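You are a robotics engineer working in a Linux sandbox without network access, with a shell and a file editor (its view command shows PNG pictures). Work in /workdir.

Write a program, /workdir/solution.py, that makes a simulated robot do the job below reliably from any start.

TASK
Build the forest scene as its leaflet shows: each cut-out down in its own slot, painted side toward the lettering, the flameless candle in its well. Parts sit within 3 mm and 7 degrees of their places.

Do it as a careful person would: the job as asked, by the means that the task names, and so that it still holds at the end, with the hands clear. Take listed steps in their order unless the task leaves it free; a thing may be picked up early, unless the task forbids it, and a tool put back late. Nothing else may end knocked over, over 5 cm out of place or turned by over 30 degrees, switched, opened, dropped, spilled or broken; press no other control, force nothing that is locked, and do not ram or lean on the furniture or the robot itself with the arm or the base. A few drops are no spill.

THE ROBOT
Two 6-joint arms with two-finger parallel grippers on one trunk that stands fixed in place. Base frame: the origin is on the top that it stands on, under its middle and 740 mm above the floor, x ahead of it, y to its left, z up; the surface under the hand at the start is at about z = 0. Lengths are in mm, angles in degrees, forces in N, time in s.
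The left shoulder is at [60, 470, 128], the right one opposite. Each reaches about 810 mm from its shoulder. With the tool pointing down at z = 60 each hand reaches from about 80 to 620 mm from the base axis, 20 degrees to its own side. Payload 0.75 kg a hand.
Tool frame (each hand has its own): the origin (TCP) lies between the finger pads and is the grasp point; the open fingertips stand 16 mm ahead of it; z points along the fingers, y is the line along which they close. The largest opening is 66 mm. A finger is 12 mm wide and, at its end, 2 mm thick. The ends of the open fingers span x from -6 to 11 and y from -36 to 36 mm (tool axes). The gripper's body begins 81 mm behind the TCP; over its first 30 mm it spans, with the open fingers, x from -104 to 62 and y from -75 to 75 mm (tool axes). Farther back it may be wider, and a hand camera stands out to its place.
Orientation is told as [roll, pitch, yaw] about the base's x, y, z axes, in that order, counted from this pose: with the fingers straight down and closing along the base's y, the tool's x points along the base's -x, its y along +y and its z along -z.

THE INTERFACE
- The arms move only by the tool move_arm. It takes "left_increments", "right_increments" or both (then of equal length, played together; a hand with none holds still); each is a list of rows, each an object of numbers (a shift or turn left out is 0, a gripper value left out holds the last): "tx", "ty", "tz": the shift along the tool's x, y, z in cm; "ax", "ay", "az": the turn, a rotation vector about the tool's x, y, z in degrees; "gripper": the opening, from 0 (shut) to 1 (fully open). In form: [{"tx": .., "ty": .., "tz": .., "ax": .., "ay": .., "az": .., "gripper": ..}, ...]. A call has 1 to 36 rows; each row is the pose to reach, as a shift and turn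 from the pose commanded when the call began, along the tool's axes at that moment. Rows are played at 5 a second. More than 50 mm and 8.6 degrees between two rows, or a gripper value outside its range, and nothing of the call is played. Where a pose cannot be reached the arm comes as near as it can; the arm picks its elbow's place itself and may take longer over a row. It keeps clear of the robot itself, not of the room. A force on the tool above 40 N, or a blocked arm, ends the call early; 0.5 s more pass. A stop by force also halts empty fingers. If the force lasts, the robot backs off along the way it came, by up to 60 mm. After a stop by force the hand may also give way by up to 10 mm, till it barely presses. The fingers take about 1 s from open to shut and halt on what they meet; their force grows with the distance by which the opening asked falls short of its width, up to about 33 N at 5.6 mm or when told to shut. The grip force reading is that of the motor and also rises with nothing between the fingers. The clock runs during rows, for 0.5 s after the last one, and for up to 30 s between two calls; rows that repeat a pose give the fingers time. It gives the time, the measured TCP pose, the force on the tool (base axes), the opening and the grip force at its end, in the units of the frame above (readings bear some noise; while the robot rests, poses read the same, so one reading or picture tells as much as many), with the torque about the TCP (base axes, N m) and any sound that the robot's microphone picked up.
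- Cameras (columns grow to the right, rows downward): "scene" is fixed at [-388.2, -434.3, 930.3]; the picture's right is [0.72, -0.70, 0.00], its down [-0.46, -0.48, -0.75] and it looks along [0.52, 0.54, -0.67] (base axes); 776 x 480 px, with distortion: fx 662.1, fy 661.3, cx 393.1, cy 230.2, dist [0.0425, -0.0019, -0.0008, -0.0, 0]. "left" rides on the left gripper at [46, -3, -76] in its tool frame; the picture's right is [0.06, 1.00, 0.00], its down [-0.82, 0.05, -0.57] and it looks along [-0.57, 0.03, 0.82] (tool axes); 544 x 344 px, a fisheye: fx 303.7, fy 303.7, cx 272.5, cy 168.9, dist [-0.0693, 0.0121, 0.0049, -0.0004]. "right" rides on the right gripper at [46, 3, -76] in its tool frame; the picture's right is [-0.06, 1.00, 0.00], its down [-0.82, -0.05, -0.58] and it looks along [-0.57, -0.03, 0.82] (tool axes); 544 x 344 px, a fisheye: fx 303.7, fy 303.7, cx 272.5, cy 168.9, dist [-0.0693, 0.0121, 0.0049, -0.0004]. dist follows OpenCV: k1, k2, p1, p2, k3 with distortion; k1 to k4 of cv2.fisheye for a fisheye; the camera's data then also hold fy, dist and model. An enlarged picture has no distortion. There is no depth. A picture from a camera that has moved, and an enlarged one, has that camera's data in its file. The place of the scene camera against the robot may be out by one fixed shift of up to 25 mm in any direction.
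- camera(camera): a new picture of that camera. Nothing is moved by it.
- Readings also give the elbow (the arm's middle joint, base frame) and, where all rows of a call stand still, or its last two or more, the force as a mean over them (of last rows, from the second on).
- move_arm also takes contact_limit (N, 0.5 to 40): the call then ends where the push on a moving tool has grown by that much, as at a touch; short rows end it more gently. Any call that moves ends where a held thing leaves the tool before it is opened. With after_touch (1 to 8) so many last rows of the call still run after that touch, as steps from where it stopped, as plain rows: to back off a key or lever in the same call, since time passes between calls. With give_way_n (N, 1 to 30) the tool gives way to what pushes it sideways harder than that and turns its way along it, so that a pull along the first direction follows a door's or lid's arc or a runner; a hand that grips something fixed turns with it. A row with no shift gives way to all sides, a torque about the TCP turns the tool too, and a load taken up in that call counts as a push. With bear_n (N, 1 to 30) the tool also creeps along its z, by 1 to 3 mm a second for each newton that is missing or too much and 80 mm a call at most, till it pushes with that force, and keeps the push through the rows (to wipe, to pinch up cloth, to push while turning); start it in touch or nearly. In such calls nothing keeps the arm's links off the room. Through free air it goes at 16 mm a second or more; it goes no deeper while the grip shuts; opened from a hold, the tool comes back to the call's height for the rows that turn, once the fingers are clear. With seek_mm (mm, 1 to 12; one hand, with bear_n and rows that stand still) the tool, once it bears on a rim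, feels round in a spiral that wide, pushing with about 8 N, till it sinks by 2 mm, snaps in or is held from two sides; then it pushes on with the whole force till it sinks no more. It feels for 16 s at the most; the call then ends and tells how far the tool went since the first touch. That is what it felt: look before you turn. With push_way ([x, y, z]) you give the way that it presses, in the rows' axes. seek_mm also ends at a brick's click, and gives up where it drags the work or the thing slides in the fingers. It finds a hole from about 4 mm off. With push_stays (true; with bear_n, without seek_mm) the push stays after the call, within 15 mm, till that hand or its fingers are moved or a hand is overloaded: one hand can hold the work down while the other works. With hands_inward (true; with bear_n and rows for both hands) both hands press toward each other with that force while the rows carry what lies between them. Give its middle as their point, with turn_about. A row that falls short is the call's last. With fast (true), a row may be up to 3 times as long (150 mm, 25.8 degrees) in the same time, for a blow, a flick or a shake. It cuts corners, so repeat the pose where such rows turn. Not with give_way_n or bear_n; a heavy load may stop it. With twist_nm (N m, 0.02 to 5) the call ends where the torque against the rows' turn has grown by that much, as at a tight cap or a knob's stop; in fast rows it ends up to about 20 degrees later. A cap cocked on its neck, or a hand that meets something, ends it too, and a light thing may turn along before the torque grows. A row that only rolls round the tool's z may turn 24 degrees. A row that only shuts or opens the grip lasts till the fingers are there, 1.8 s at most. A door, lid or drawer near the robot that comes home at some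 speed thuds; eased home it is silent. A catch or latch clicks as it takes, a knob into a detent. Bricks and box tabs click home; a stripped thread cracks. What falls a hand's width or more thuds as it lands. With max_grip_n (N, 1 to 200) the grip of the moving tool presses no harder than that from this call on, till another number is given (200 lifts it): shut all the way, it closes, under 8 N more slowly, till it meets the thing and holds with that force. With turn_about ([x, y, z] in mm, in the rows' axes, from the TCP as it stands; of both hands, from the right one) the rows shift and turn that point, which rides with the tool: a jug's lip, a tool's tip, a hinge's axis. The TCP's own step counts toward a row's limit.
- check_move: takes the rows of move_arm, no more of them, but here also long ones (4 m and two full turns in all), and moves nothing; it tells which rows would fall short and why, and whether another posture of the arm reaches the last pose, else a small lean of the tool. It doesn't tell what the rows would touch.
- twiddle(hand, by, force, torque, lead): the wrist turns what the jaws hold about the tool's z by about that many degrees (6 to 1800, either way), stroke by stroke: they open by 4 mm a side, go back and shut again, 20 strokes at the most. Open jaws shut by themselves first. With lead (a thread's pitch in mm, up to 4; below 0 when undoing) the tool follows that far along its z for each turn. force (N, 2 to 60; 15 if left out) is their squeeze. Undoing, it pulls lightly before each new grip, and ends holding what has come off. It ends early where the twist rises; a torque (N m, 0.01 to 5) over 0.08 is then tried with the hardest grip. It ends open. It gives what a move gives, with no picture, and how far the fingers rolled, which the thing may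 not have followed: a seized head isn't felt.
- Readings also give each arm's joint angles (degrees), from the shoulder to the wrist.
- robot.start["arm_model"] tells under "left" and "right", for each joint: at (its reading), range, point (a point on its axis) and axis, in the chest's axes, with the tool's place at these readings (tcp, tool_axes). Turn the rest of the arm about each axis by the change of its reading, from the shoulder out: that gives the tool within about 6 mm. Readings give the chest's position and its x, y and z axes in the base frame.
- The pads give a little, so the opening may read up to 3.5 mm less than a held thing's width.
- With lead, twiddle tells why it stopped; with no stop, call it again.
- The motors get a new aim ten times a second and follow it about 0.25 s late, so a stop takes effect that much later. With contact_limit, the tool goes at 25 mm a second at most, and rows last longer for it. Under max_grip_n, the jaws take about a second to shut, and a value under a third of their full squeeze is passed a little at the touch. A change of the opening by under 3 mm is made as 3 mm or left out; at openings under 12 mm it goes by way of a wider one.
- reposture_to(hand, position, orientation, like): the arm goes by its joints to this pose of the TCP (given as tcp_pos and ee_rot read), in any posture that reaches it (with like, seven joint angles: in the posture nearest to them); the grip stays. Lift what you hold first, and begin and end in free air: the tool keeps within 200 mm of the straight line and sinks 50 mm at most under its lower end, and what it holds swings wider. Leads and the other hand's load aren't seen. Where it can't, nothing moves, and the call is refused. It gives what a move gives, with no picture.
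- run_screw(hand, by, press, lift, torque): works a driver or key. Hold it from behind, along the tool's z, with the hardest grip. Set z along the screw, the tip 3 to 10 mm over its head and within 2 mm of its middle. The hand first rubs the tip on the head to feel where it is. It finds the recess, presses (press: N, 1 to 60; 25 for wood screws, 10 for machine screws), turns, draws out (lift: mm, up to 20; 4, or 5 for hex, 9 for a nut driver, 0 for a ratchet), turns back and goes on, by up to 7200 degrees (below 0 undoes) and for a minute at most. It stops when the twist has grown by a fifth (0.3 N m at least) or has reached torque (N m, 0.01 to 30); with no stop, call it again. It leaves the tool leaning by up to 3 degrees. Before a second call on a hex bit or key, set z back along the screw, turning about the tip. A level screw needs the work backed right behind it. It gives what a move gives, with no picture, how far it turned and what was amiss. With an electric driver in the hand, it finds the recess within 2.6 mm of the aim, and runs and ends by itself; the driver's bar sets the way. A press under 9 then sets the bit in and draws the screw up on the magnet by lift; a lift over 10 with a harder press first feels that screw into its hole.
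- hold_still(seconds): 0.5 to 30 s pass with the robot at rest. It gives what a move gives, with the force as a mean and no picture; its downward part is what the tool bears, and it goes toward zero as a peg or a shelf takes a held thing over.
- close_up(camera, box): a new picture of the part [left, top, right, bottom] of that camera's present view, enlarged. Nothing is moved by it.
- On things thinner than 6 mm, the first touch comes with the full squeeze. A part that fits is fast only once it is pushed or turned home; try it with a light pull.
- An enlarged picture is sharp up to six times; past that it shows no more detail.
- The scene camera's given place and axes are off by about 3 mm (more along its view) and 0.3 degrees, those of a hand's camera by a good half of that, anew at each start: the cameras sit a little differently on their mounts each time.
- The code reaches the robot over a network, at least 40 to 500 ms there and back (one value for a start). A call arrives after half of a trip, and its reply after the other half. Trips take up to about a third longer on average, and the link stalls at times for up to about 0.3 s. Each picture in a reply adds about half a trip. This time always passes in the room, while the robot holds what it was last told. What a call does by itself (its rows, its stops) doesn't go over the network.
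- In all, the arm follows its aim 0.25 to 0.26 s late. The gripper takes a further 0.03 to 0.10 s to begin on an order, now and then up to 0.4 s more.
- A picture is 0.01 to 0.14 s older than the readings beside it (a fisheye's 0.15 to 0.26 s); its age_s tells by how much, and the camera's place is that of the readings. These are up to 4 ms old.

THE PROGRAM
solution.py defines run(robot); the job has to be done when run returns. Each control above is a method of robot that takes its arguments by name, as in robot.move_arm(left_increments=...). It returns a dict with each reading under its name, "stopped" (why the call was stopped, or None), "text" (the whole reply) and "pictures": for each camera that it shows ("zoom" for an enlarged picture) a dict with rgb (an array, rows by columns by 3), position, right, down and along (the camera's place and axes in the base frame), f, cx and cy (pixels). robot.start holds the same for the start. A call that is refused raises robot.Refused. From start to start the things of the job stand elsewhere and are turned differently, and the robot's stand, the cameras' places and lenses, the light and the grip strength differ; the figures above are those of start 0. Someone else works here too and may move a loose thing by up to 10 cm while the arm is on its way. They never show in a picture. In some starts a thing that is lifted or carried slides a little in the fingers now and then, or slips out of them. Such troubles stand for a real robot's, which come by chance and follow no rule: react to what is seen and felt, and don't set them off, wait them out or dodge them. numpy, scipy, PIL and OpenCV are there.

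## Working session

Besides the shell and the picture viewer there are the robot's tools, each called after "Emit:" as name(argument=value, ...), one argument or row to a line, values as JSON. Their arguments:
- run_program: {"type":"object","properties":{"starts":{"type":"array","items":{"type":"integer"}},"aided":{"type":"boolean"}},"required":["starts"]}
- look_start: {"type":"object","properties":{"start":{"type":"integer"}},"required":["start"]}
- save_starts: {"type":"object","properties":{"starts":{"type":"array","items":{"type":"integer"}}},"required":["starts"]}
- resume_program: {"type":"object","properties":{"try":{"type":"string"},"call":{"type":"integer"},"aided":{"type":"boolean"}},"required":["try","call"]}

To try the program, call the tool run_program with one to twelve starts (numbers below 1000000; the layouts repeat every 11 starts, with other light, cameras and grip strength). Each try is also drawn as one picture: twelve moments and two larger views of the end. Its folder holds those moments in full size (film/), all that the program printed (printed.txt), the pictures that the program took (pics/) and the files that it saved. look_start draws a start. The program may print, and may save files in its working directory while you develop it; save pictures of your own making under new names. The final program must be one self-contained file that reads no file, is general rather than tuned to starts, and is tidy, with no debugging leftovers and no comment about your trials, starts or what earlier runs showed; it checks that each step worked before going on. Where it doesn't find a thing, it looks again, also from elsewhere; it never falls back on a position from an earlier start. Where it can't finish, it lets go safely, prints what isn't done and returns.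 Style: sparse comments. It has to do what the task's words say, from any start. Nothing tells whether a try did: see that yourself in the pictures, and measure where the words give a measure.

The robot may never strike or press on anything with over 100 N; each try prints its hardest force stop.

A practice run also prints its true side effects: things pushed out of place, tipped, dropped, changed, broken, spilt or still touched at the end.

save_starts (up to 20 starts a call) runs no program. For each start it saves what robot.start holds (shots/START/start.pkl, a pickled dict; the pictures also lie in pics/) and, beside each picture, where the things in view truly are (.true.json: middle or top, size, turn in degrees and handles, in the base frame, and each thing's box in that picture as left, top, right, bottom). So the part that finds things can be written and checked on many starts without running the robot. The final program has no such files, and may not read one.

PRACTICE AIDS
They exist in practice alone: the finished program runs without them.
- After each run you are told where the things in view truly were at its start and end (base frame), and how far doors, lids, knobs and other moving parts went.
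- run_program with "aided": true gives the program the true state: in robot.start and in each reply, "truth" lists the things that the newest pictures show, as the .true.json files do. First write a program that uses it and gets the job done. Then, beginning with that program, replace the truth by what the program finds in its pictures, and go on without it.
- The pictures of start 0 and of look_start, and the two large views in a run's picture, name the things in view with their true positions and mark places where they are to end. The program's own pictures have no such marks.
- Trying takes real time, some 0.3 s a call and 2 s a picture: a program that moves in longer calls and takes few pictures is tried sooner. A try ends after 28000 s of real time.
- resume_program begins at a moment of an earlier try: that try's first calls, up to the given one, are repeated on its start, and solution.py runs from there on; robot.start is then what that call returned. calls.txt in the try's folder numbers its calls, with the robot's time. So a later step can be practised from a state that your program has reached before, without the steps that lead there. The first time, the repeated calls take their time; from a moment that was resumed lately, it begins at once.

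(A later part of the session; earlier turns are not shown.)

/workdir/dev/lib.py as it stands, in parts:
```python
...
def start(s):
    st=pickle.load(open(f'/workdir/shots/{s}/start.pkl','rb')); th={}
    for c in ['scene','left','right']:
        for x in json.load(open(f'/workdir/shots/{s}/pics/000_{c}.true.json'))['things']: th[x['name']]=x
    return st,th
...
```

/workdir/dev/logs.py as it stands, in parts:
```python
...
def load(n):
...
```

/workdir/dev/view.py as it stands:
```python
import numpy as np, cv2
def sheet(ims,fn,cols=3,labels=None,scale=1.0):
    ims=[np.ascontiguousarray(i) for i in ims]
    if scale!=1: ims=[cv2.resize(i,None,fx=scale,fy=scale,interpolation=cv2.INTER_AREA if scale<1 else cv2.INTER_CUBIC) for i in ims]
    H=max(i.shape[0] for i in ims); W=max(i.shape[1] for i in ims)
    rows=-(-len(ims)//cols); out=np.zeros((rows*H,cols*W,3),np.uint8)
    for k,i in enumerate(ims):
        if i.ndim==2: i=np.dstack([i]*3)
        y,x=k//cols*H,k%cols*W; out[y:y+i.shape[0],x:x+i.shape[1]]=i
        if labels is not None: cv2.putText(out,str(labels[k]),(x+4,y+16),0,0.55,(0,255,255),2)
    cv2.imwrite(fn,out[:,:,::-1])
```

```bash
cd /workdir && grep -v '^   fit' runs/017_start2/debug.txt | cut -c1-200; ls runs/017_start2
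```

```text
[4] offset [ -0.00   0.11   0.14  -2.13   1.87   0.02] ['[289.79   5.62  16.00] [  0.00   0.00 -88.66]'] F [-9, 19, -8] 
[6] offset [  0.00   0.29  -0.23  -2.33   2.09  -0.26] ['[166.61 218.45  30.00] [  0.00   0.00 -178.15]', '[290.90   5.80  16.00] [  0.00   0.00 -88.91]'] F [5, -10, 8] 
[8] offset [  0.00   0.37  -0.29  -2.45   2.02  -0.16] ['[168.92 218.39  30.00] [  0.00   0.00 -178.04]', '[292.17   5.61  16.00] [  0.00   0.00 -88.78]'] F [4, -9, 7] 
[10] offset [ -0.00   0.50  -0.49  -2.39   2.04  -0.21] ['[168.85 217.22  30.00] [  0.00   0.00 -178.10]', '[287.06 406.88  16.00] [  0.00   0.00 -88.77]', '[292.09   4.55  16.00] [  0.00   0.00 -88.8
[10] ==== mountain grasp [  3.50   0.00  92.00] [  0.00   0.00   0.00] cpu 0.2 F [8, -4, 8] 
[17] rack hold [  0.15  -0.77   0.57  -0.06  -0.22   0.19] F [-2, 3, 4] 
[19] hold [  0.00  -0.57  -0.00   0.06  -0.00   0.10] free [  0.11  -0.58   0.39   0.06  -0.13   0.12] [  2.49   0.82   0.98   0.38   1.08   0.52] F [0, 1, -10] 
[22] hold [  0.00  -0.57  -0.00   0.04  -0.00   0.04] free [  0.22  -0.57   0.34   0.04  -0.18   0.06] [  2.53   0.82   0.99   0.38   1.10   0.52] F [-4, 12, -8] 
[25] hold [  0.00  -0.56  -0.00   0.04  -0.00   0.03] free [  0.23  -0.56   0.29   0.04  -0.18   0.05] [  2.52   0.82   0.99   0.38   1.09   0.52] F [0, -3, 6] 
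[25] at 18 [ -0.09   0.26  17.39  -0.33   0.17  -0.12] F [0, -3, 6] T -4 0 foot 18 tilt 5 base [169.0, 214.0] -179.0
[30] settled [  0.26  -0.24   1.70  -0.20   0.03   0.17] F [0, -2, 4] 
[32] hold [  0.00  -0.55  -0.00   0.03  -0.00   0.02] free [  0.22  -0.55   0.27   0.03  -0.17   0.03] [  2.52   0.82   0.99   0.38   1.10   0.52] F [0, -2, 4] 
[32] seen [ -0.05  -0.63   1.83  -0.29  -0.04   0.29] F [0, -2, 4] T -4 0 foot 2 tilt 5 base [169.0, 214.0] -179.0
[33] settled [ -0.51  -0.09   2.20  -0.20  -0.06   0.00] F [-1, 0, -8] 
[35] hold [  0.00  -0.58  -0.00   0.02  -0.00   0.00] free [  0.09  -0.58   0.35   0.03  -0.12   0.02] [  2.52   0.82   0.99   0.38   1.09   0.52] F [-1, 0, -8] 
[35] seen [ -0.21  -0.05   2.17  -0.26  -0.09  -0.06] F [-1, 0, -8] T -4 0 foot 3 tilt 5 base [169.0, 214.0] -179.0
[36] dipped 0 [ -0.93   0.12  -4.97  -0.05   0.20  -0.01] F [1, -1, 6] 
[37] at end [  4.05   0.41  -0.12  -0.16  -0.44   0.10] F [-9, 12, -3] 
[38] upright [  2.30   0.38  -0.16   0.00  -0.41  -0.05] F [4, -14, 1] 
[40] hold [  0.00  -0.44  -0.00   0.02  -0.00  -0.03] free [  0.14  -0.42   0.50   0.02  -0.29   0.03] [  2.78   0.82   1.04   0.38   1.21   0.53] F [4, -14, 1] 
[40] upright seen [ -0.11   0.33   7.56  -0.16  -0.41  -0.12] F [4, -14, 1] T -1 0 foot -6 tilt 1 base [169.0, 214.0] -179.0
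[41] home [  0.45   0.87   0.72   0.15  -0.22  -0.19] F [2, -3, 10] 
[43] hold [  0.00  -0.46  -0.00   0.03  -0.00   0.00] free [ -0.00  -0.43   0.51   0.04  -0.18   0.06] [  2.79   0.82   1.05   0.38   1.21   0.53] F [2, -3, 10] 
[43] home seen [  0.20   0.58   0.51   0.03  -0.19  -0.14] F [2, -3, 10] T -1 0 foot -12 tilt 1 base [169.0, 214.0] -179.0
[52] ==== candle grasp [  2.35   0.00  31.41] [  0.00  -8.00   0.00] cpu 1.1 F [-10, 4, -5] 
[59] rack hold [ -0.61  -0.71  -0.24   0.15   0.10   0.18] F [-1, 2, 4] 
[61] hold [ -0.00  -0.66  -0.00   0.04  -0.00  -0.00] free [  0.02  -0.66  -0.02   0.04  -0.14  -0.00] [  0.36   0.20   0.48   0.36   0.54   0.60] F [1, 0, -11] 
[64] hold [ -0.00  -0.63  -0.00   0.06  -0.00  -0.01] free [ -0.04  -0.56   0.11  -0.01  -0.40  -0.01] [  0.35   0.21   0.47   0.38   0.75   0.60] F [2, -9, 0] 
[67] hold [ -0.00  -0.67  -0.00   0.05   0.00   0.00] free [  0.07  -0.64  -0.21   0.02  -0.17   0.01] [  0.36   0.21   0.48   0.38   0.64   0.60] F [0, -2, 7] 
[67] at 18 [ -0.83  -0.32  19.09  -0.59  -0.33  -0.29] F [0, -2, 7] T -1 0 foot 17 tilt 1 base [169.0, 214.0] -179.0
[69] settled [ -0.48   0.08   3.50  -0.25   0.03   0.15] F [2, -2, 9] 
[71] hold [ -0.00  -0.62  -0.00   0.05   0.00   0.01] free [  0.00  -0.61  -0.07   0.03  -0.09   0.01] [  0.35   0.20   0.46   0.37   0.59   0.60] F [2, -2, 9] 
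[71] seen [ -0.92  -0.45   3.72  -0.29   0.03   0.18] F [2, -2, 9] T -1 0 foot 2 tilt 1 base [169.0, 214.0] -179.0
[72] dipped 0 [  0.17  -0.30  -5.70   0.12  -0.12   0.17] F [1, 0, 5] 
[74] hold [ -0.00  -0.66  -0.00   0.07   0.00   0.01] free [  0.61  -0.74  -0.64  -0.01  -0.63   0.01] [  0.35   0.20   0.47   0.36   0.56   0.60] F [1, 0, 5] 
[74] upright seen [  0.25  -0.31   7.72  -0.19  -0.65   0.16] F [1, 0, 5] T 0 -0 foot -7 tilt 1 base [169.0, 214.0] -179.0
[75] home [  0.80   0.19   3.04   0.10  -0.46   0.29] F [2, 1, 15] 
[77] hold [ -0.00  -0.78  -0.00  -0.01  -0.00   0.01] free [  1.37  -0.69  -1.13   0.03  -1.62   0.01] [  0.36   0.20   0.47   0.36   0.57   0.60] F [2, 1, 15] 
[77] home seen [  1.58   0.44   2.83   0.11  -1.47   0.33] F [2, 1, 15] T -1 1 foot -12 tilt 1 base [169.0, 214.0] -179.0
[83] ==== forest grasp [-21.51   0.00  84.72] [  0.00 -27.00   0.00] cpu 0.2 F [-1, -2, -10] 
[90] rack hold [ -0.26  -0.24  -0.27  -0.03  -0.05   0.12] F [2, -2, 6] 
[92] hold [  0.00  -0.37   0.00   0.14   0.00  -0.10] free [ -0.30  -0.38  -0.13   0.14   0.31  -0.10] [  1.01   0.42   1.67   0.31   1.23   0.39] F [-1, 1, -9] 
[95] hold [ -0.00  -0.32   0.00   0.15   0.00  -0.06] free [ -2.76  -0.36  -0.82   0.12   1.76  -0.01] [  1.52   0.42   1.80   0.32   1.54   0.38] F [-8, 11, -10] 
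[98] hold [ -0.00  -0.36   0.00   0.12   0.00  -0.05] free [ -2.61  -0.39  -0.79   0.10   1.67  -0.00] [  1.53   0.42   1.80   0.31   1.53   0.38] F [2, -1, 7] 
[98] at 18 [  1.05  -1.46  14.66   0.06  -0.27  -0.04] F [2, -1, 7] T 2 -2 foot 9 tilt 8 base [169.0, 214.0] -179.0
[102] settled [  0.10   0.29   1.79   0.29   0.09  -0.17] F [-9, 10, -3] 
[104] hold [ -0.00  -0.30   0.00   0.13   0.00   0.00] free [ -2.61  -0.36  -0.69   0.10   1.63   0.06] [  1.53   0.42   1.80   0.31   1.53   0.38] F [-9, 10, -3] 
[104] seen [  0.33   0.07   1.13   0.25  -0.13   0.14] F [-9, 10, -3] T 1 -0 foot -4 tilt 9 base [169.0, 214.0] -179.0
[105] dipped 0 [ -0.34   0.86  -5.45   0.27   0.05   0.10] F [2, 0, 6] 
[106] at end [ -0.07   0.79  -1.54  -0.09  -0.00   0.14] F [9, -10, -1] 
[107] upright [  0.63   0.48   0.36   0.15  -0.08  -0.08] F [-12, 10, -3] 
[109] hold [ -0.00  -0.30   0.00   0.12   0.00   0.05] free [ -2.60  -0.33  -0.70   0.11   1.63   0.11] [  1.54   0.42   1.80   0.31   1.54   0.38] F [-12, 10, -3] 
[109] upright seen [  2.98   0.57   8.30   0.17  -0.19   0.09] F [-12, 10, -3] T 1 -0 foot -10 tilt 3 base [169.0, 214.0] -179.0
[110] home [ -0.35   0.40   3.44   0.37   0.07   0.04] F [2, -1, 14] 
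[112] hold [ -0.00  -0.38  -0.00   0.08  -0.00   0.11] free [  0.15  -0.37  -0.76   0.11  -0.29   0.09] [  1.73   0.42   1.81   0.30   1.55   0.39] F [2, -1, 14] 
[112] home seen [ -0.36   0.04   3.42   0.33   0.04   0.10] F [2, -1, 14] T -1 -0 foot -12 tilt 1 base [169.0, 214.0] -179.0
[118] ==== fir grasp [  3.50   0.00  78.00] [  0.00   0.00   0.00] cpu 0.3 F [4, -9, 7] 
[125] rack hold [ -0.26   0.32   1.30   0.57  -0.04   0.17] F [1, -1, 4] 
[127] hold [  0.00  -0.18  -0.00   0.22  -0.00  -0.22] free [  0.31  -0.17   0.09   0.25  -0.61  -0.24] [  0.40   0.24   1.59   0.25   0.65   0.48] F [-1, 2, -10] 
[130] hold [ -0.00  -0.36  -0.00   0.13   0.00   0.06] free [ -0.37  -0.35  -1.07   0.19  -0.38   0.02] [  0.52   0.24   1.63   0.25   0.88   0.48] F [8, -11, 4] 
[133] hold [ -0.00  -0.37  -0.00   0.10   0.00   0.04] free [ -3.31  -0.46  -1.16   0.09   2.50   0.06] [  0.51   0.22   1.60   0.24   0.88   0.45] F [1, -2, 7] 
[133] at 18 [  0.91  -1.17  15.14  -0.05  -0.19   0.34] F [1, -2, 7] T -7 -2 foot 7 tilt 14 base [169.0, 214.0] -179.0
[137] settled [  0.35   0.01   2.32  -0.02  -0.03   0.14] F [1, -1, 7] 
[139] hold [ -0.00  -0.36  -0.00   0.14   0.00  -0.01] free [ -0.41  -0.33  -1.05   0.20  -0.55  -0.04] [  0.49   0.24   1.61   0.24   0.84   0.48] F [1, -1, 7] 
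[139] seen [  0.03  -0.26   2.46   0.00  -0.15   0.12] F [1, -1, 7] T -8 -1 foot -6 tilt 14 base [169.0, 214.0] -179.0
[140] dipped 0 [ -3.44   1.65  -2.09   0.31   0.34   0.23] F [8, -3, 17] 
[141] dipped 2.5 [ -3.90   2.25  -2.17   0.01   0.58   0.56] F [-7, 12, 5] 
[142] dipped -2.5 [ -3.13  -0.41  -1.98   0.70   0.61   0.10] F [10, -12, 4] 
[143] dipped 4 [ -4.32   2.70  -2.47   0.11   0.67   0.38] F [-6, 13, 5] 
[144] dipped -4 [ -3.24  -0.95  -1.96   0.60   0.61  -0.02] F [12, -11, 4] 
[145] at end [  0.42   0.84   1.06   0.11   0.10   0.09] F [-10, 9, -1] 
[146] upright [ -4.78   2.54   9.14   1.07   1.21   0.25] F [8, -6, 16] 
[148] hold [ -0.00  -1.61   0.00  -0.36  -0.00   0.04] free [ -3.56  -1.55  -0.69  -0.27   0.35  -0.08] [  0.39   0.24   1.63   0.25   0.62   0.50] F [8, -6, 16] 
[148] upright seen [ -4.61   0.49  16.88   0.59   1.40   0.32] F [8, -6, 16] T -3 0 foot -5 tilt 7 base [169.0, 214.0] -179.0
[149] home [-10.91   1.50  10.80   0.99   1.95   0.24] F [5, 3, 25] 
[151] hold [ -0.00  -1.16  -0.00  -0.11   0.00   0.11] free [ -1.46  -1.03   1.23  -0.19   2.99   0.19] [  0.38   0.27   1.57   0.30   0.72   0.53] F [5, 3, 25] 
[151] home seen [-10.45   1.66  10.94   1.28   2.10   0.35] F [5, 3, 25] T -9 0 foot -9 tilt 13 base [169.0, 214.0] -179.0
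[157] ==== cabin grasp [ -0.86   0.00  62.69] [  0.00 -18.00 180.00] cpu 0.3 F [6, -10, 5] 
[165] rack hold [ -0.41   0.41   0.51  -0.33   0.18  -0.02] F [1, 0, 4] 
[167] hold [ -0.00   0.65   0.00  -0.08   0.00   0.04] free [  0.08   0.65   0.57  -0.07  -0.06   0.05] [  0.35   0.35   1.02   0.27   0.62   0.56] F [0, 0, -10] 
[170] hold [ -0.00   0.53   0.00  -0.17   0.00   0.04] free [ -0.02   0.53   0.46  -0.17  -0.01   0.04] [  0.36   0.35   1.02   0.27   0.62   0.56] F [1, -2, -10] 
[173] hold [ -0.00   0.78   0.00   0.08   0.00   0.12] free [ -0.07   0.81   0.64   0.11   0.13   0.13] [  0.35   0.35   1.02   0.27   0.61   0.56] F [-2, -1, 7] 
[173] at 18 [ -0.36  -0.32  19.25   0.29  -0.04  -0.01] F [-2, -1, 7] T 2 -1 foot 18 tilt 10 base [169.0, 214.0] -179.0
[175] settled [  0.12  -0.07   2.63  -0.15   0.05   0.06] F [2, 3, 3] 
[177] hold [ -0.00   1.07   0.00   0.26   0.00   0.23] free [  0.14   1.11   0.91   0.29   0.07   0.25] [  0.35   0.35   1.02   0.27   0.61   0.56] F [2, 3, 3] 
[177] seen [ -0.98  -0.05   1.96  -0.09   0.02   0.28] F [2, 3, 3] T 2 -1 foot 1 tilt 10 base [169.0, 214.0] -179.0
[178] dipped 0 [  0.37   1.01  -4.32   0.19   0.12  -0.11] F [0, -1, 7] 
[179] at end [ -2.37   0.63   0.33   0.15   0.04   0.13] F [7, 10, -5] 
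[180] upright [ -0.90  -0.59   0.16   0.05   0.28   0.26] F [-1, -10, -2] 
[182] hold [ -0.00   0.95   0.00   0.13   0.00   0.12] free [ -0.15   0.95   0.69   0.13   0.26   0.13] [  0.35   0.35   1.03   0.27   0.62   0.55] F [-1, -10, -2] 
[182] upright seen [  1.40  -0.52   8.31   0.05   0.16   0.13] F [-1, -10, -2] T 1 0 foot -6 tilt 1 base [169.0, 214.0] -179.0
[183] home [  0.19   0.84   1.50   0.03   0.03  -0.02] F [-2, -1, 13] 
[185] hold [ -0.00   0.56   0.00  -0.30  -0.00   0.00] free [  0.35   0.58   0.60  -0.29  -0.37   0.00] [  0.35   0.35   1.01   0.27   0.62   0.56] F [-2, -1, 13] 
[185] home seen [ -0.05   0.61   1.53  -0.34  -0.09  -0.09] F [-2, -1, 13] T -0 0 foot -12 tilt 1 base [169.0, 214.0] -179.0
[191] ==== moose grasp [ -2.20   0.00  49.53] [  0.00  18.00   0.00] cpu 0.4 F [-1, -4, -9] 
[199] rack hold [  0.38  -0.93   0.07  -0.21  -0.46  -0.01] F [-1, 0, 0] 
[201] hold [  0.00  -0.58  -0.00  -0.01   0.00   0.03] free [ -0.19  -0.58  -0.07  -0.01   0.40   0.04] [  0.41   0.45   1.80   0.39   0.56   0.59] F [-1, 3, -9] 
[204] hold [  0.00  -0.65  -0.00   0.02  -0.00   0.04] free [ -0.84  -0.64  -0.27   0.03  -0.17   0.02] [  2.33   0.45   1.86   0.39   2.85   0.59] F [1, -11, 7] 
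[207] hold [  0.00  -0.66  -0.00   0.02  -0.00   0.03] free [  0.97  -0.63  -0.28   0.01  -0.12   0.02] [  0.50   0.45   1.66   0.39   0.77   0.59] F [-1, -1, 8] 
[207] at 18 [  0.20   0.61  21.56   0.07  -0.06   0.16] F [-1, -1, 8] T 5 1 foot 15 tilt 15 base [169.0, 214.0] -179.0
[211] settled [  0.55   0.18   2.80  -0.00  -0.27  -0.05] F [-2, -3, 6] 
[213] hold [  0.00  -0.65  -0.00   0.02  -0.00   0.03] free [  0.96  -0.62  -0.24   0.02  -0.08   0.03] [  0.49   0.45   1.63   0.39   0.75   0.59] F [-2, -3, 6] 
[213] seen [  0.10  -0.21   2.49  -0.04  -0.30   0.01] F [-2, -3, 6] T 5 1 foot -3 tilt 15 base [169.0, 214.0] -179.0
[214] dipped 0 [  0.22   0.28  -3.66   0.07  -0.30   0.01] F [0, -1, 7] 
[215] at end [ -0.98  -0.45   0.50   0.24   0.19   0.14] F [4, -12, -6] 
[216] upright [  0.01   0.10   0.79   0.08   0.34   0.12] F [-6, 14, 1] 
[218] hold [  0.00  -0.65   0.00   0.00   0.00   0.05] free [ -1.24  -0.80   0.44  -0.02   0.27   0.06] [  2.28   0.45   1.77   0.39   2.74   0.59] F [-6, 14, 1] 
[218] upright seen [  2.83   0.85   9.68   0.07   0.54   0.10] F [-6, 14, 1] T 5 1 foot -11 tilt 5 base [169.0, 214.0] -179.0
[219] home [ -1.14   1.32   4.23   0.32   0.68  -0.35] F [-6, 0, 25] 
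[221] hold [  0.00  -0.65  -0.00  -0.00  -0.00   0.06] free [  0.21  -0.63  -0.10  -0.01   0.18   0.06] [  0.42   0.45   1.76   0.39   0.61   0.59] F [-6, 0, 25] 
[221] home seen [ -1.68   1.24   4.31   0.12   0.62  -0.31] F [-6, 0, 25] T 2 1 foot -12 tilt 1 base [169.0, 214.0] -179.0
[227] ==== bear grasp [  0.50   0.00  45.00] [  0.00   0.00 180.00] cpu 0.3 F [0, -2, -6] 
[235] rack hold [ -1.11   0.10   0.44  -0.04   0.28  -0.16] F [-1, 0, 8] 
[237] hold [ -0.00   0.83   0.00  -0.02   0.00   0.06] free [ -0.33   0.82  -0.16  -0.01   0.32   0.05] [  0.33   0.40   1.35   0.40   0.47   0.59] F [3, 1, -11] 
[240] hold [  0.00   0.83  -0.00  -0.02   0.00   0.06] free [  1.15   0.86  -0.69  -0.01  -0.69   0.06] [  0.35   0.40   1.23   0.39   0.47   0.59] F [1, 8, -9] 
[243] hold [  0.00   0.71  -0.00  -0.02   0.00   0.05] free [  1.32   1.35   0.36  -0.02  -0.52   0.12] [  0.33   0.40   1.21   0.39   0.47   0.58] F [-1, -2, 7] 
[243] at 18 [ -1.98  -1.59  18.77  -0.36   0.03  -0.04] F [-1, -2, 7] T -3 -2 foot 14 tilt 11 base [169.0, 214.0] -179.0
[246] settled [  0.03  -0.15   2.52   0.08   0.13   0.13] F [0, -1, 8] 
[248] hold [  0.00   0.83  -0.00  -0.02   0.00   0.05] free [  1.27   0.87  -0.59  -0.01  -0.77   0.06] [  0.33   0.40   1.28   0.39   0.46   0.59] F [0, -1, 8] 
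[248] seen [  0.03  -0.09   2.93  -0.03   0.00   0.15] F [0, -1, 8] T -1 0 foot -2 tilt 11 base [169.0, 214.0] -179.0
[249] dipped 0 [ -0.04   0.43  -3.84   0.06  -0.14  -0.13] F [-1, 0, 14] 
[250] at end [ -3.27   0.02  -0.12  -0.06   0.54  -0.00] F [5, -2, 3] 
[251] upright [ -1.42  -0.06   0.93  -0.10   0.42  -0.38] F [-3, 10, -5] 
[253] hold [  0.00   0.79  -0.00  -0.02  -0.00   0.05] free [  0.55   0.84  -0.54  -0.01   0.24   0.04] [  0.34   0.40   1.46   0.40   0.48   0.58] F [-3, 10, -5] 
[253] upright seen [  0.40   0.37   9.79   0.02   0.28  -0.33] F [-3, 10, -5] T -1 0 foot -10 tilt 1 base [169.0, 214.0] -179.0
[254] home [  0.87   1.34   5.99   0.53   0.05  -0.17] F [-6, 7, 36] 
[256] hold [  0.00   0.90  -0.00  -0.03   0.00   0.05] free [ -0.68   0.92  -0.19  -0.02   1.88   0.04] [  0.35   0.40   1.56   0.40   0.47   0.58] F [-6, 7, 36] 
[256] home seen [  0.55   1.24   6.18   0.44   0.03  -0.13] F [-6, 7, 36] T -1 1 foot -12 tilt 1 base [169.0, 214.0] -179.0
cpu 18.655303529
calls.txt
debug.txt
film
film.png
log.pkl
pics
printed.txt
solution.py
```

```bash
cd /workdir && cat dev/logs.py dev/replay.py dev/lib.py dev/mock.py dev/build.sh
```

```text
import glob,pickle,cv2,os,numpy as np
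def load(n):
    d=glob.glob(f'/workdir/runs/{n}*')[0]; log=pickle.load(open(d+'/log.pkl','rb'))
    files=sorted((f for f in glob.glob(d+'/pics/*.png') if int(os.path.basename(f).split('_')[0])>0),key=lambda f:int(os.path.basename(f).split('_')[0]))
    for i,(_,_,o) in enumerate(log):
        if isinstance(o,str): continue
        for c,p in o.get('pictures',{}).items():
            if 'rgb' in p: continue
            f=d+f'/pics/000_{c}.png' if i==0 else files.pop(0)
            assert f.endswith(c+'.png'),(f,c)
            if os.path.exists(f): p['rgb']=cv2.imread(f)[:,:,::-1].copy()
    return log
import json
def pics(n):
    d=glob.glob(f'/workdir/runs/{n}*')[0]; out={}
    for f in sorted(glob.glob(d+'/pics/*.png')):
        p=json.load(open(f[:-4]+'.json')); p['rgb']=cv2.imread(f)[:,:,::-1].copy(); out[os.path.basename(f)[:-4]]=p
    return out
import sys,glob,pickle,numpy as np,cv2
sys.path.insert(0,'/workdir/dev')
from view import sheet
from logs import load
class End(BaseException): pass
class Replay:
    replay=True
    class Refused(Exception): pass
    def __init__(s,log): s.log=log; s.i=0; s.start=log[0][2]
    def __getattr__(s,n):
        def g(**k):
            s.i+=1
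            if s.i>=len(s.log) or s.log[s.i][0]!=n or s.log[s.i][1].get('camera')!=k.get('camera'): print('diverged at',s.i,n); raise End
            if isinstance(s.log[s.i][2],str): raise s.Refused(s.log[s.i][2])
            return s.log[s.i][2]
        return g
def replay(n,own=True,upto=None):
    d=glob.glob(f'/workdir/runs/{n}*')[0]; log=load(n)[:upto]
    src=open(d+'/solution.py').read() if own else ''.join(open(f).read() for f in sorted(glob.glob('/workdir/src/*.py')))
    G={'__name__':'replay'}; exec(compile(src,'sol','exec'),G)
    try: G['run'](Replay(log))
    except End: pass
    except Exception as e: print('ended',repr(e))
    return G,log
def draw(G,f,k=-1,prior=False):
    i,fit,model,T0,views,blockers=f; v=views[k]; im=v.rgb.copy()
    cs,_=cv2.findContours(v.mask,cv2.RETR_LIST,cv2.CHAIN_APPROX_SIMPLE); cv2.drawContours(im,cs,-1,(255,0,255),1)
    for T,col in ([(T0,(255,0,0))] if prior else [])+[(fit.T,(0,255,0))]:
        for x in G['seen_edges'](v,model,T,blockers)[1]: cv2.circle(im,(int(x[0]*16),int(x[1]*16)),14,col,-1,cv2.LINE_AA,4)
    return im
import sys,glob,pickle,json,time
sys.path.insert(0,'/workdir/dev')
from view import sheet
for f in sorted(glob.glob('/workdir/src/[a-y]_*.py')): exec(compile(open(f).read(),f,'exec'))
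np.set_printoptions(precision=2,suppress=True,linewidth=200)
from logs import load,pics
def pic(log,i): return list(log[i][2]['pictures'].values())[0]
def start(s):
    st=pickle.load(open(f'/workdir/shots/{s}/start.pkl','rb')); th={}
    for c in ['scene','left','right']:
        for x in json.load(open(f'/workdir/shots/{s}/pics/000_{c}.true.json'))['things']: th[x['name']]=x
    return st,th
def show(T): return f'{T[:3,3]} rpy {Rotation.from_matrix(T[:3,:3]).as_euler("xyz",degrees=True)}'
def overlay(view,model,T,blockers=(),im=None,col=(0,255,0)):
    if im is None:
        im=view.rgb.copy(); 
        cs,_=cv2.findContours(view.mask,cv2.RETR_LIST,cv2.CHAIN_APPROX_SIMPLE); cv2.drawContours(im,cs,-1,(255,0,255),1)
    e,u,n,p=seen_edges(view,model,T,blockers)
    for x in u: cv2.circle(im,(int(x[0]*16),int(x[1]*16)),10,col,-1,cv2.LINE_AA,4)
    return im
"""Kinematic mock: perfect arm, perfect vision. Tests logic, reach and routes."""
import sys,glob,numpy as np,traceback,time
def make(debug=False):
    G={'__name__':'replay'}
    exec(compile(''.join(open(f).read() for f in sorted(glob.glob('/workdir/src/*.py' if debug else '/workdir/src/[a-y]_*.py'))),'sol','exec'),G)
    for n in ('note','side_view'):
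        if not hasattr(G['Job'],n): setattr(G['Job'],n,lambda *a,**k:None)
    G['Arm'].lag=lambda s,q,w: np.zeros(6)
    return G
def trial(G,base,candle,y0=0,hook=None):
    g=type('g',(),G); inv=np.linalg.inv; R=g.Rotation
    W={'base':g.shift(base[0],base[1],30)@g.turn('z',base[2]),'racks':[g.shift(290,400+y0,16)@g.turn('z',-90),g.shift(290,y0,16)@g.turn('z',-90)],'candle':g.shift(*candle,0)}
    class Rob:
        class Refused(Exception): pass
        def __init__(s):
            s.T={'left':g.shift(280,361,285)@g.DOWN,'right':g.shift(290,2,219)@g.DOWN}; s.w=66; s.start=s.reply(); s.start['pictures']={'scene':s.pic('scene')}; s.n=0; s.t=0; s.poses=[]
        def reply(s):
            o={'stopped':None,'text':'','left_width':s.w,'right_width':66,'left_ft_force':[0,0,0]}
            for k,T in s.T.items(): o[k+'_tcp_pos']=T[:3,3].tolist(); o[k+'_ee_rot']=R.from_matrix((T@g.DOWN)[:3,:3]).as_euler('xyz',degrees=True).tolist()
            return o
        def pic(s,c):
            T=s.T['left']@g.pose(R.from_euler("xyz",(-35.12,-0.03,86.54),degrees=True).as_matrix(),(46.65,-3.43,-76.9)) if c=='left' else g.pose(np.array([[0.72,-0.70,0],[-0.46,-0.48,-0.75],[0.52,0.54,-0.67]]).T,(-388,-434,930))
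            return dict(rgb=np.zeros((344,544,3) if c=='left' else (480,776,3),np.uint8),position=T[:3,3],right=T[:3,0],down=T[:3,1],along=T[:3,2],f=303 if c=='left' else 662,cx=272 if c=='left' else 388,cy=170 if c=='left' else 240)
        def reposture_to(s,hand,position,orientation,like): s.T[hand]=g.pose(R.from_euler('xyz',orientation,degrees=True).as_matrix(),position)@g.DOWN; return s.reply()
        def move_arm(s,left_increments,**k):
            s.n+=1; s.t+=0.8+0.2*len(left_increments); T0=s.T['left']
            for r in left_increments:
                s.T['left']=T0@g.twist(np.array([r['tx']*10,r['ty']*10,r['tz']*10,r['ax'],r['ay'],r['az']])); s.poses.append(s.T['left'])
            if 'gripper' in r: s.w=r['gripper']*66 or (37 if abs((s.T['left']@g.shift(*g.PAD))[2,3]-23)<5 or (abs((s.T['left']@g.shift(*g.PAD))[2,3]-41)<1.2 and rob.job and 'candle' in rob.job.base.holds and 'bear' in rob.job.racks[0].holds and 0) else 5.2)
            if hook: hook(s,W)
            return s.reply()
        def camera(s,camera): return {'pictures':{camera:s.pic(camera)},'text':'','stopped':None}
        def close_up(s,camera,box): return {'pictures':{'zoom':s.pic(camera)},'text':'','stopped':None}
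        def hold_still(s,seconds): return s.reply()
    class F:
        def __init__(s,model,T,views=(),blockers=(),loose=None,spreads=None,start=None):
            s.T=T if start is None else start; s.share=1.; s.length=900.; s.cov=np.eye(6)*.01; s.info=np.eye(6)*100
            if model is G['BASE'] and np.linalg.norm((T-W['base'])[:2,3])>12: s.share=.2
        def merit(s): return s.share
    G['Fit']=F
    G['spot_board']=lambda v,b,*a,**k: F(None,W['base'] if b.name=='base' else W['racks'][0 if 'bear' in b.seats else 1])
    G['spot_candle']=lambda v,*a,**k: F(None,W['candle'])
    rob=Rob(); rob.job=None
    job=rob.job=G['Job'](G['_Rec'](rob) if '_Rec' in G else rob)
    return rob,job
LAYOUTS=[((184,160,-36),(399,178),-50),((115,198,147),(287,220),0),((136,209,-50),(139,-16),0),((177,212,-38),(347,166),0)]
if __name__=='__main__':
    G=make(True)
    for b,c,y in LAYOUTS:
        rob,job=trial(G,b,c,y); t=time.time()
        try: job.work(); print(b,'ok',rob.n,round(rob.t),round(time.time()-t,1))
        except Exception: traceback.print_exc()
#!/bin/bash
cd /workdir
if [ "$1" = final ]; then cat src/[a-y]_*.py > solution.py; else cat src/*.py > solution.py; fi
python3 -c "import ast;ast.parse(open('solution.py').read())"
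```

```bash
cd /workdir && cat > /tmp/a.py <<'E'
import sys; sys.path.insert(0,'/workdir/dev')
from logs import load
from view import sheet
import cv2, numpy as np
log=load('017_start2')
def pic(i): return list(log[i][2]['pictures'].values())[0]['rgb']
print(pic(92).shape, pic(134).shape)
ims=[]
for a,b in ((92,95),(127,130),(201,204),(237,240)):
    ims+= [pic(a),pic(b)]
ims=[cv2.resize(i,(400,400),interpolation=cv2.INTER_AREA) for i in ims]
cv2.imwrite('/tmp/s.png',np.vstack([np.hstack(ims[:4]),np.hstack(ims[4:])])[:,:,::-1])
E
python3 /tmp/a.py; cat runs/017_start2/printed.txt | tail -20; cat dev/view.py
```

```text
(544, 544, 3) (481, 776, 3)
import numpy as np, cv2
def sheet(ims,fn,cols=3,labels=None,scale=1.0):
    ims=[np.ascontiguousarray(i) for i in ims]
    if scale!=1: ims=[cv2.resize(i,None,fx=scale,fy=scale,interpolation=cv2.INTER_AREA if scale<1 else cv2.INTER_CUBIC) for i in ims]
    H=max(i.shape[0] for i in ims); W=max(i.shape[1] for i in ims)
    rows=-(-len(ims)//cols); out=np.zeros((rows*H,cols*W,3),np.uint8)
    for k,i in enumerate(ims):
        if i.ndim==2: i=np.dstack([i]*3)
        y,x=k//cols*H,k%cols*W; out[y:y+i.shape[0],x:x+i.shape[1]]=i
        if labels is not None: cv2.putText(out,str(labels[k]),(x+4,y+16),0,0.55,(0,255,255),2)
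    cv2.imwrite(fn,out[:,:,::-1])
```

View /tmp/s.png

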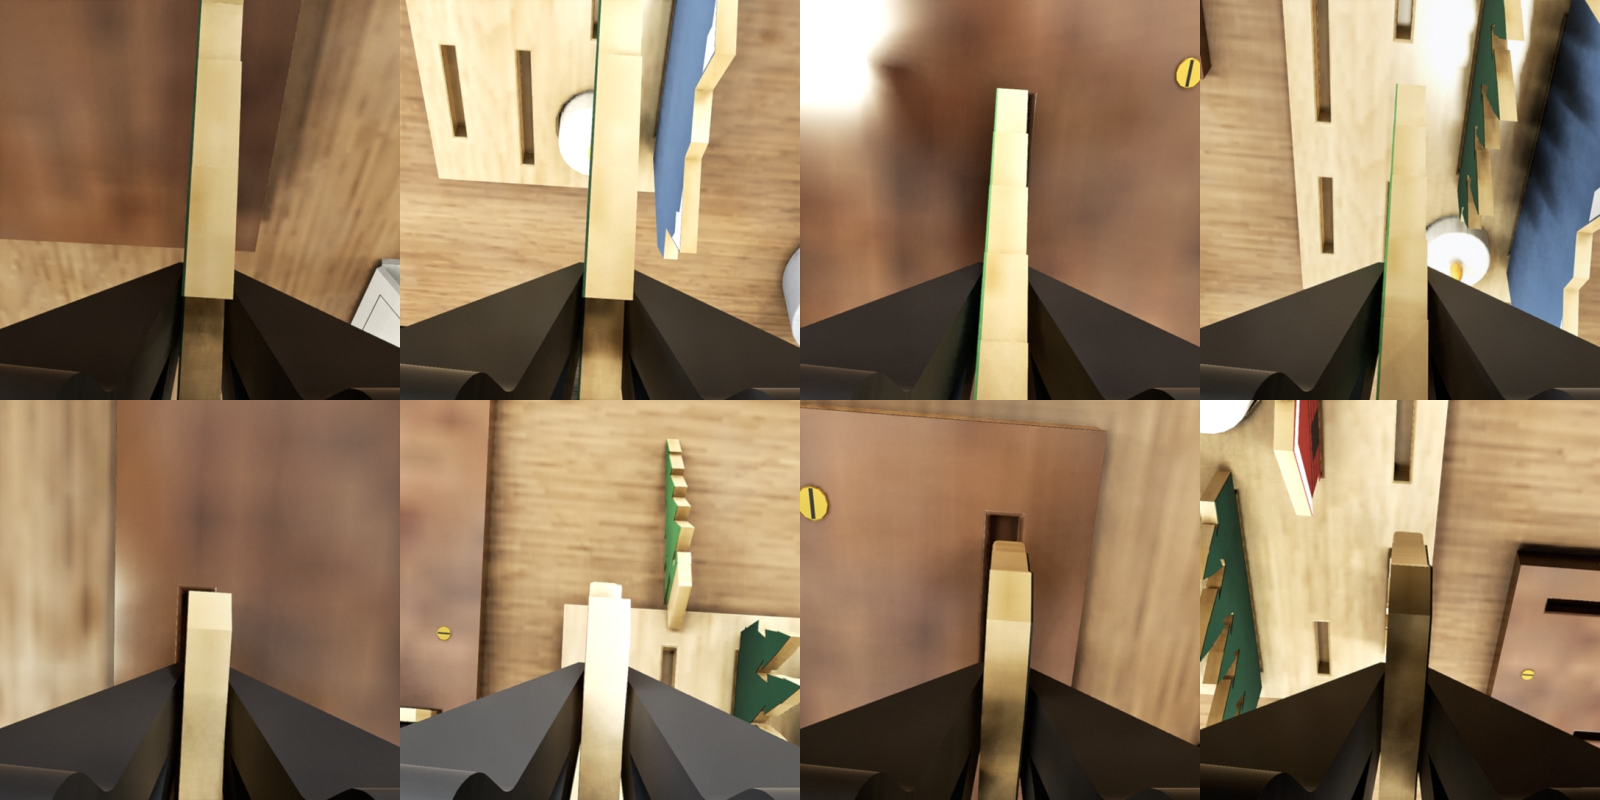

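```bash
cd /workdir && cat > /tmp/a.py <<'E'
import sys; sys.path.insert(0,'/workdir/dev')
from logs import load
from view import sheet
import cv2, numpy as np
ims=[]
for n in ('017_start2','017_start1','017_start3'):
    log=load(n)
    idx=[i for i,(a,k,o) in enumerate(log) if a=='close_up' and k['camera']=='scene']
    print(n,idx)
    ims+=[log[i][2]['pictures']['zoom']['rgb'] for i in (idx[6],idx[12])]
sheet(ims,'/tmp/s.png',2)
E
python3 /tmp/a.py
```

```text
017_start2 [26, 44, 68, 78, 99, 113, 134, 152, 174, 186, 208, 222, 244, 257]
017_start1 [27, 40, 64, 80, 103, 120, 142, 155, 177, 194, 215, 228, 251, 265]
017_start3 [29, 42, 67, 82, 106, 120, 144, 157, 181, 205, 231, 248, 272, 289]
```

View /tmp/s.png

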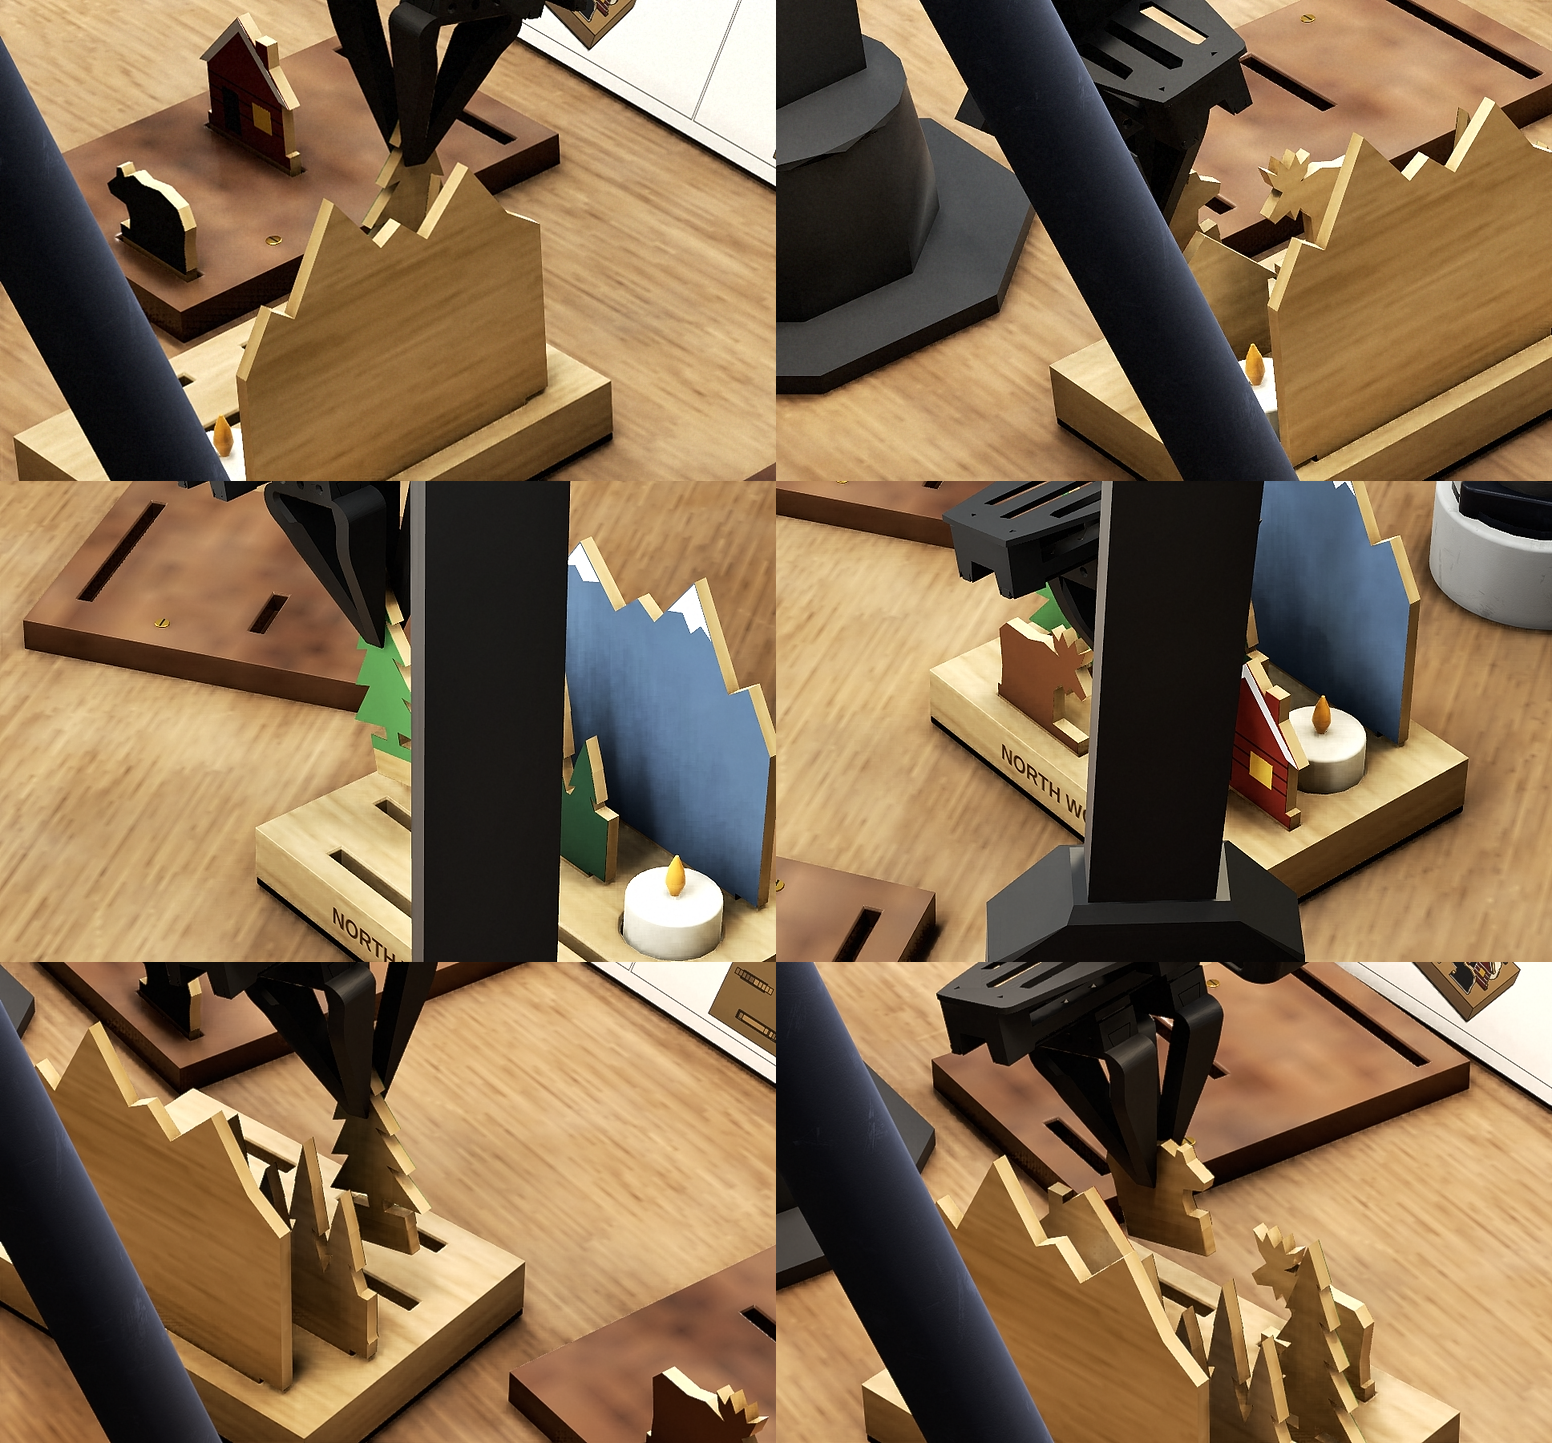

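```bash
cd /workdir && cat > /tmp/a.py <<'E'
exec(open('/workdir/dev/lib.py').read())
ims=[]
for s in range(20):
    st,th=start(s); p=st['pictures']['scene']
    print(s,np.round(p['position']),np.round(p['along'],2),round(p['f']),p['rgb'].shape, th['scene base']['centre'][:2] if 'scene base' in th else [k for k in th][:3])
    if s<12: ims.append(p['rgb'])
sheet(ims,'/tmp/s.png',3,scale=0.66)
E
python3 /tmp/a.py
```

```text
0 [-388. -434.  930.] [ 0.52  0.54 -0.67] 662 (480, 776, 3) ['slotted scene base', 'mountain cut-out', 'forest cut-out']
1 [-140. 1172.  790.] [ 0.28 -0.81 -0.51] 662 (480, 776, 3) ['slotted scene base', 'mountain cut-out', 'forest cut-out']
2 [-556. -831.  889.] [ 0.62  0.62 -0.49] 662 (480, 776, 3) ['slotted scene base', 'mountain cut-out', 'forest cut-out']
3 [-347. -592.  758.] [ 0.48  0.71 -0.52] 662 (480, 776, 3) ['slotted scene base', 'mountain cut-out', 'forest cut-out']
4 [ -97. -636.  831.] [ 0.39  0.64 -0.66] 662 (480, 776, 3) ['slotted scene base', 'mountain cut-out', 'forest cut-out']
5 [-292. -715.  687.] [ 0.55  0.7  -0.45] 627 (480, 776, 3) ['slotted scene base', 'mountain cut-out', 'forest cut-out']
6 [-299. -420. 1047.] [ 0.41  0.53 -0.74] 662 (480, 776, 3) ['slotted scene base', 'mountain cut-out', 'forest cut-out']
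7 [-162. -691.  721.] [ 0.47  0.7  -0.54] 661 (480, 776, 3) ['slotted scene base', 'mountain cut-out', 'forest cut-out']
8 [-554. -672. 1042.] [ 0.62  0.51 -0.6 ] 662 (480, 776, 3) ['slotted scene base', 'mountain cut-out', 'forest cut-out']
9 [ -331. -1183.  1298.] [ 0.34  0.69 -0.64] 662 (480, 776, 3) ['slotted scene base', 'mountain cut-out', 'forest cut-out']
10 [-401. -699. 1105.] [ 0.51  0.53 -0.68] 662 (480, 776, 3) ['slotted scene base', 'mountain cut-out', 'forest cut-out']
11 [-373. -378.  983.] [ 0.52  0.5  -0.7 ] 662 (480, 776, 3) ['slotted scene base', 'mountain cut-out', 'forest cut-out']
12 [-325. -695. 1202.] [ 0.44  0.53 -0.73] 662 (480, 776, 3) ['slotted scene base', 'mountain cut-out', 'forest cut-out']
13 [-323. -488.  848.] [ 0.47  0.63 -0.61] 662 (480, 776, 3) ['slotted scene base', 'mountain cut-out', 'forest cut-out']
14 [-422. -978.  843.] [ 0.52  0.72 -0.46] 662 (480, 776, 3) ['slotted scene base', 'mountain cut-out', 'forest cut-out']
15 [-178. -722.  683.] [ 0.51  0.7  -0.5 ] 662 (480, 776, 3) ['slotted scene base', 'mountain cut-out', 'forest cut-out']
16 [-407. -540.  781.] [ 0.53  0.67 -0.53] 662 (480, 776, 3) ['slotted scene base', 'mountain cut-out', 'forest cut-out']
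17 [-369. -615. 1208.] [ 0.49  0.48 -0.73] 662 (480, 776, 3) ['slotted scene base', 'mountain cut-out', 'forest cut-out']
18 [-424. -932.  835.] [ 0.54  0.71 -0.46] 662 (480, 776, 3) ['slotted scene base', 'mountain cut-out', 'forest cut-out']
19 [-128. -150.  841.] [ 0.42  0.44 -0.8 ] 641 (480, 776, 3) ['slotted scene base', 'mountain cut-out', 'forest cut-out']
```

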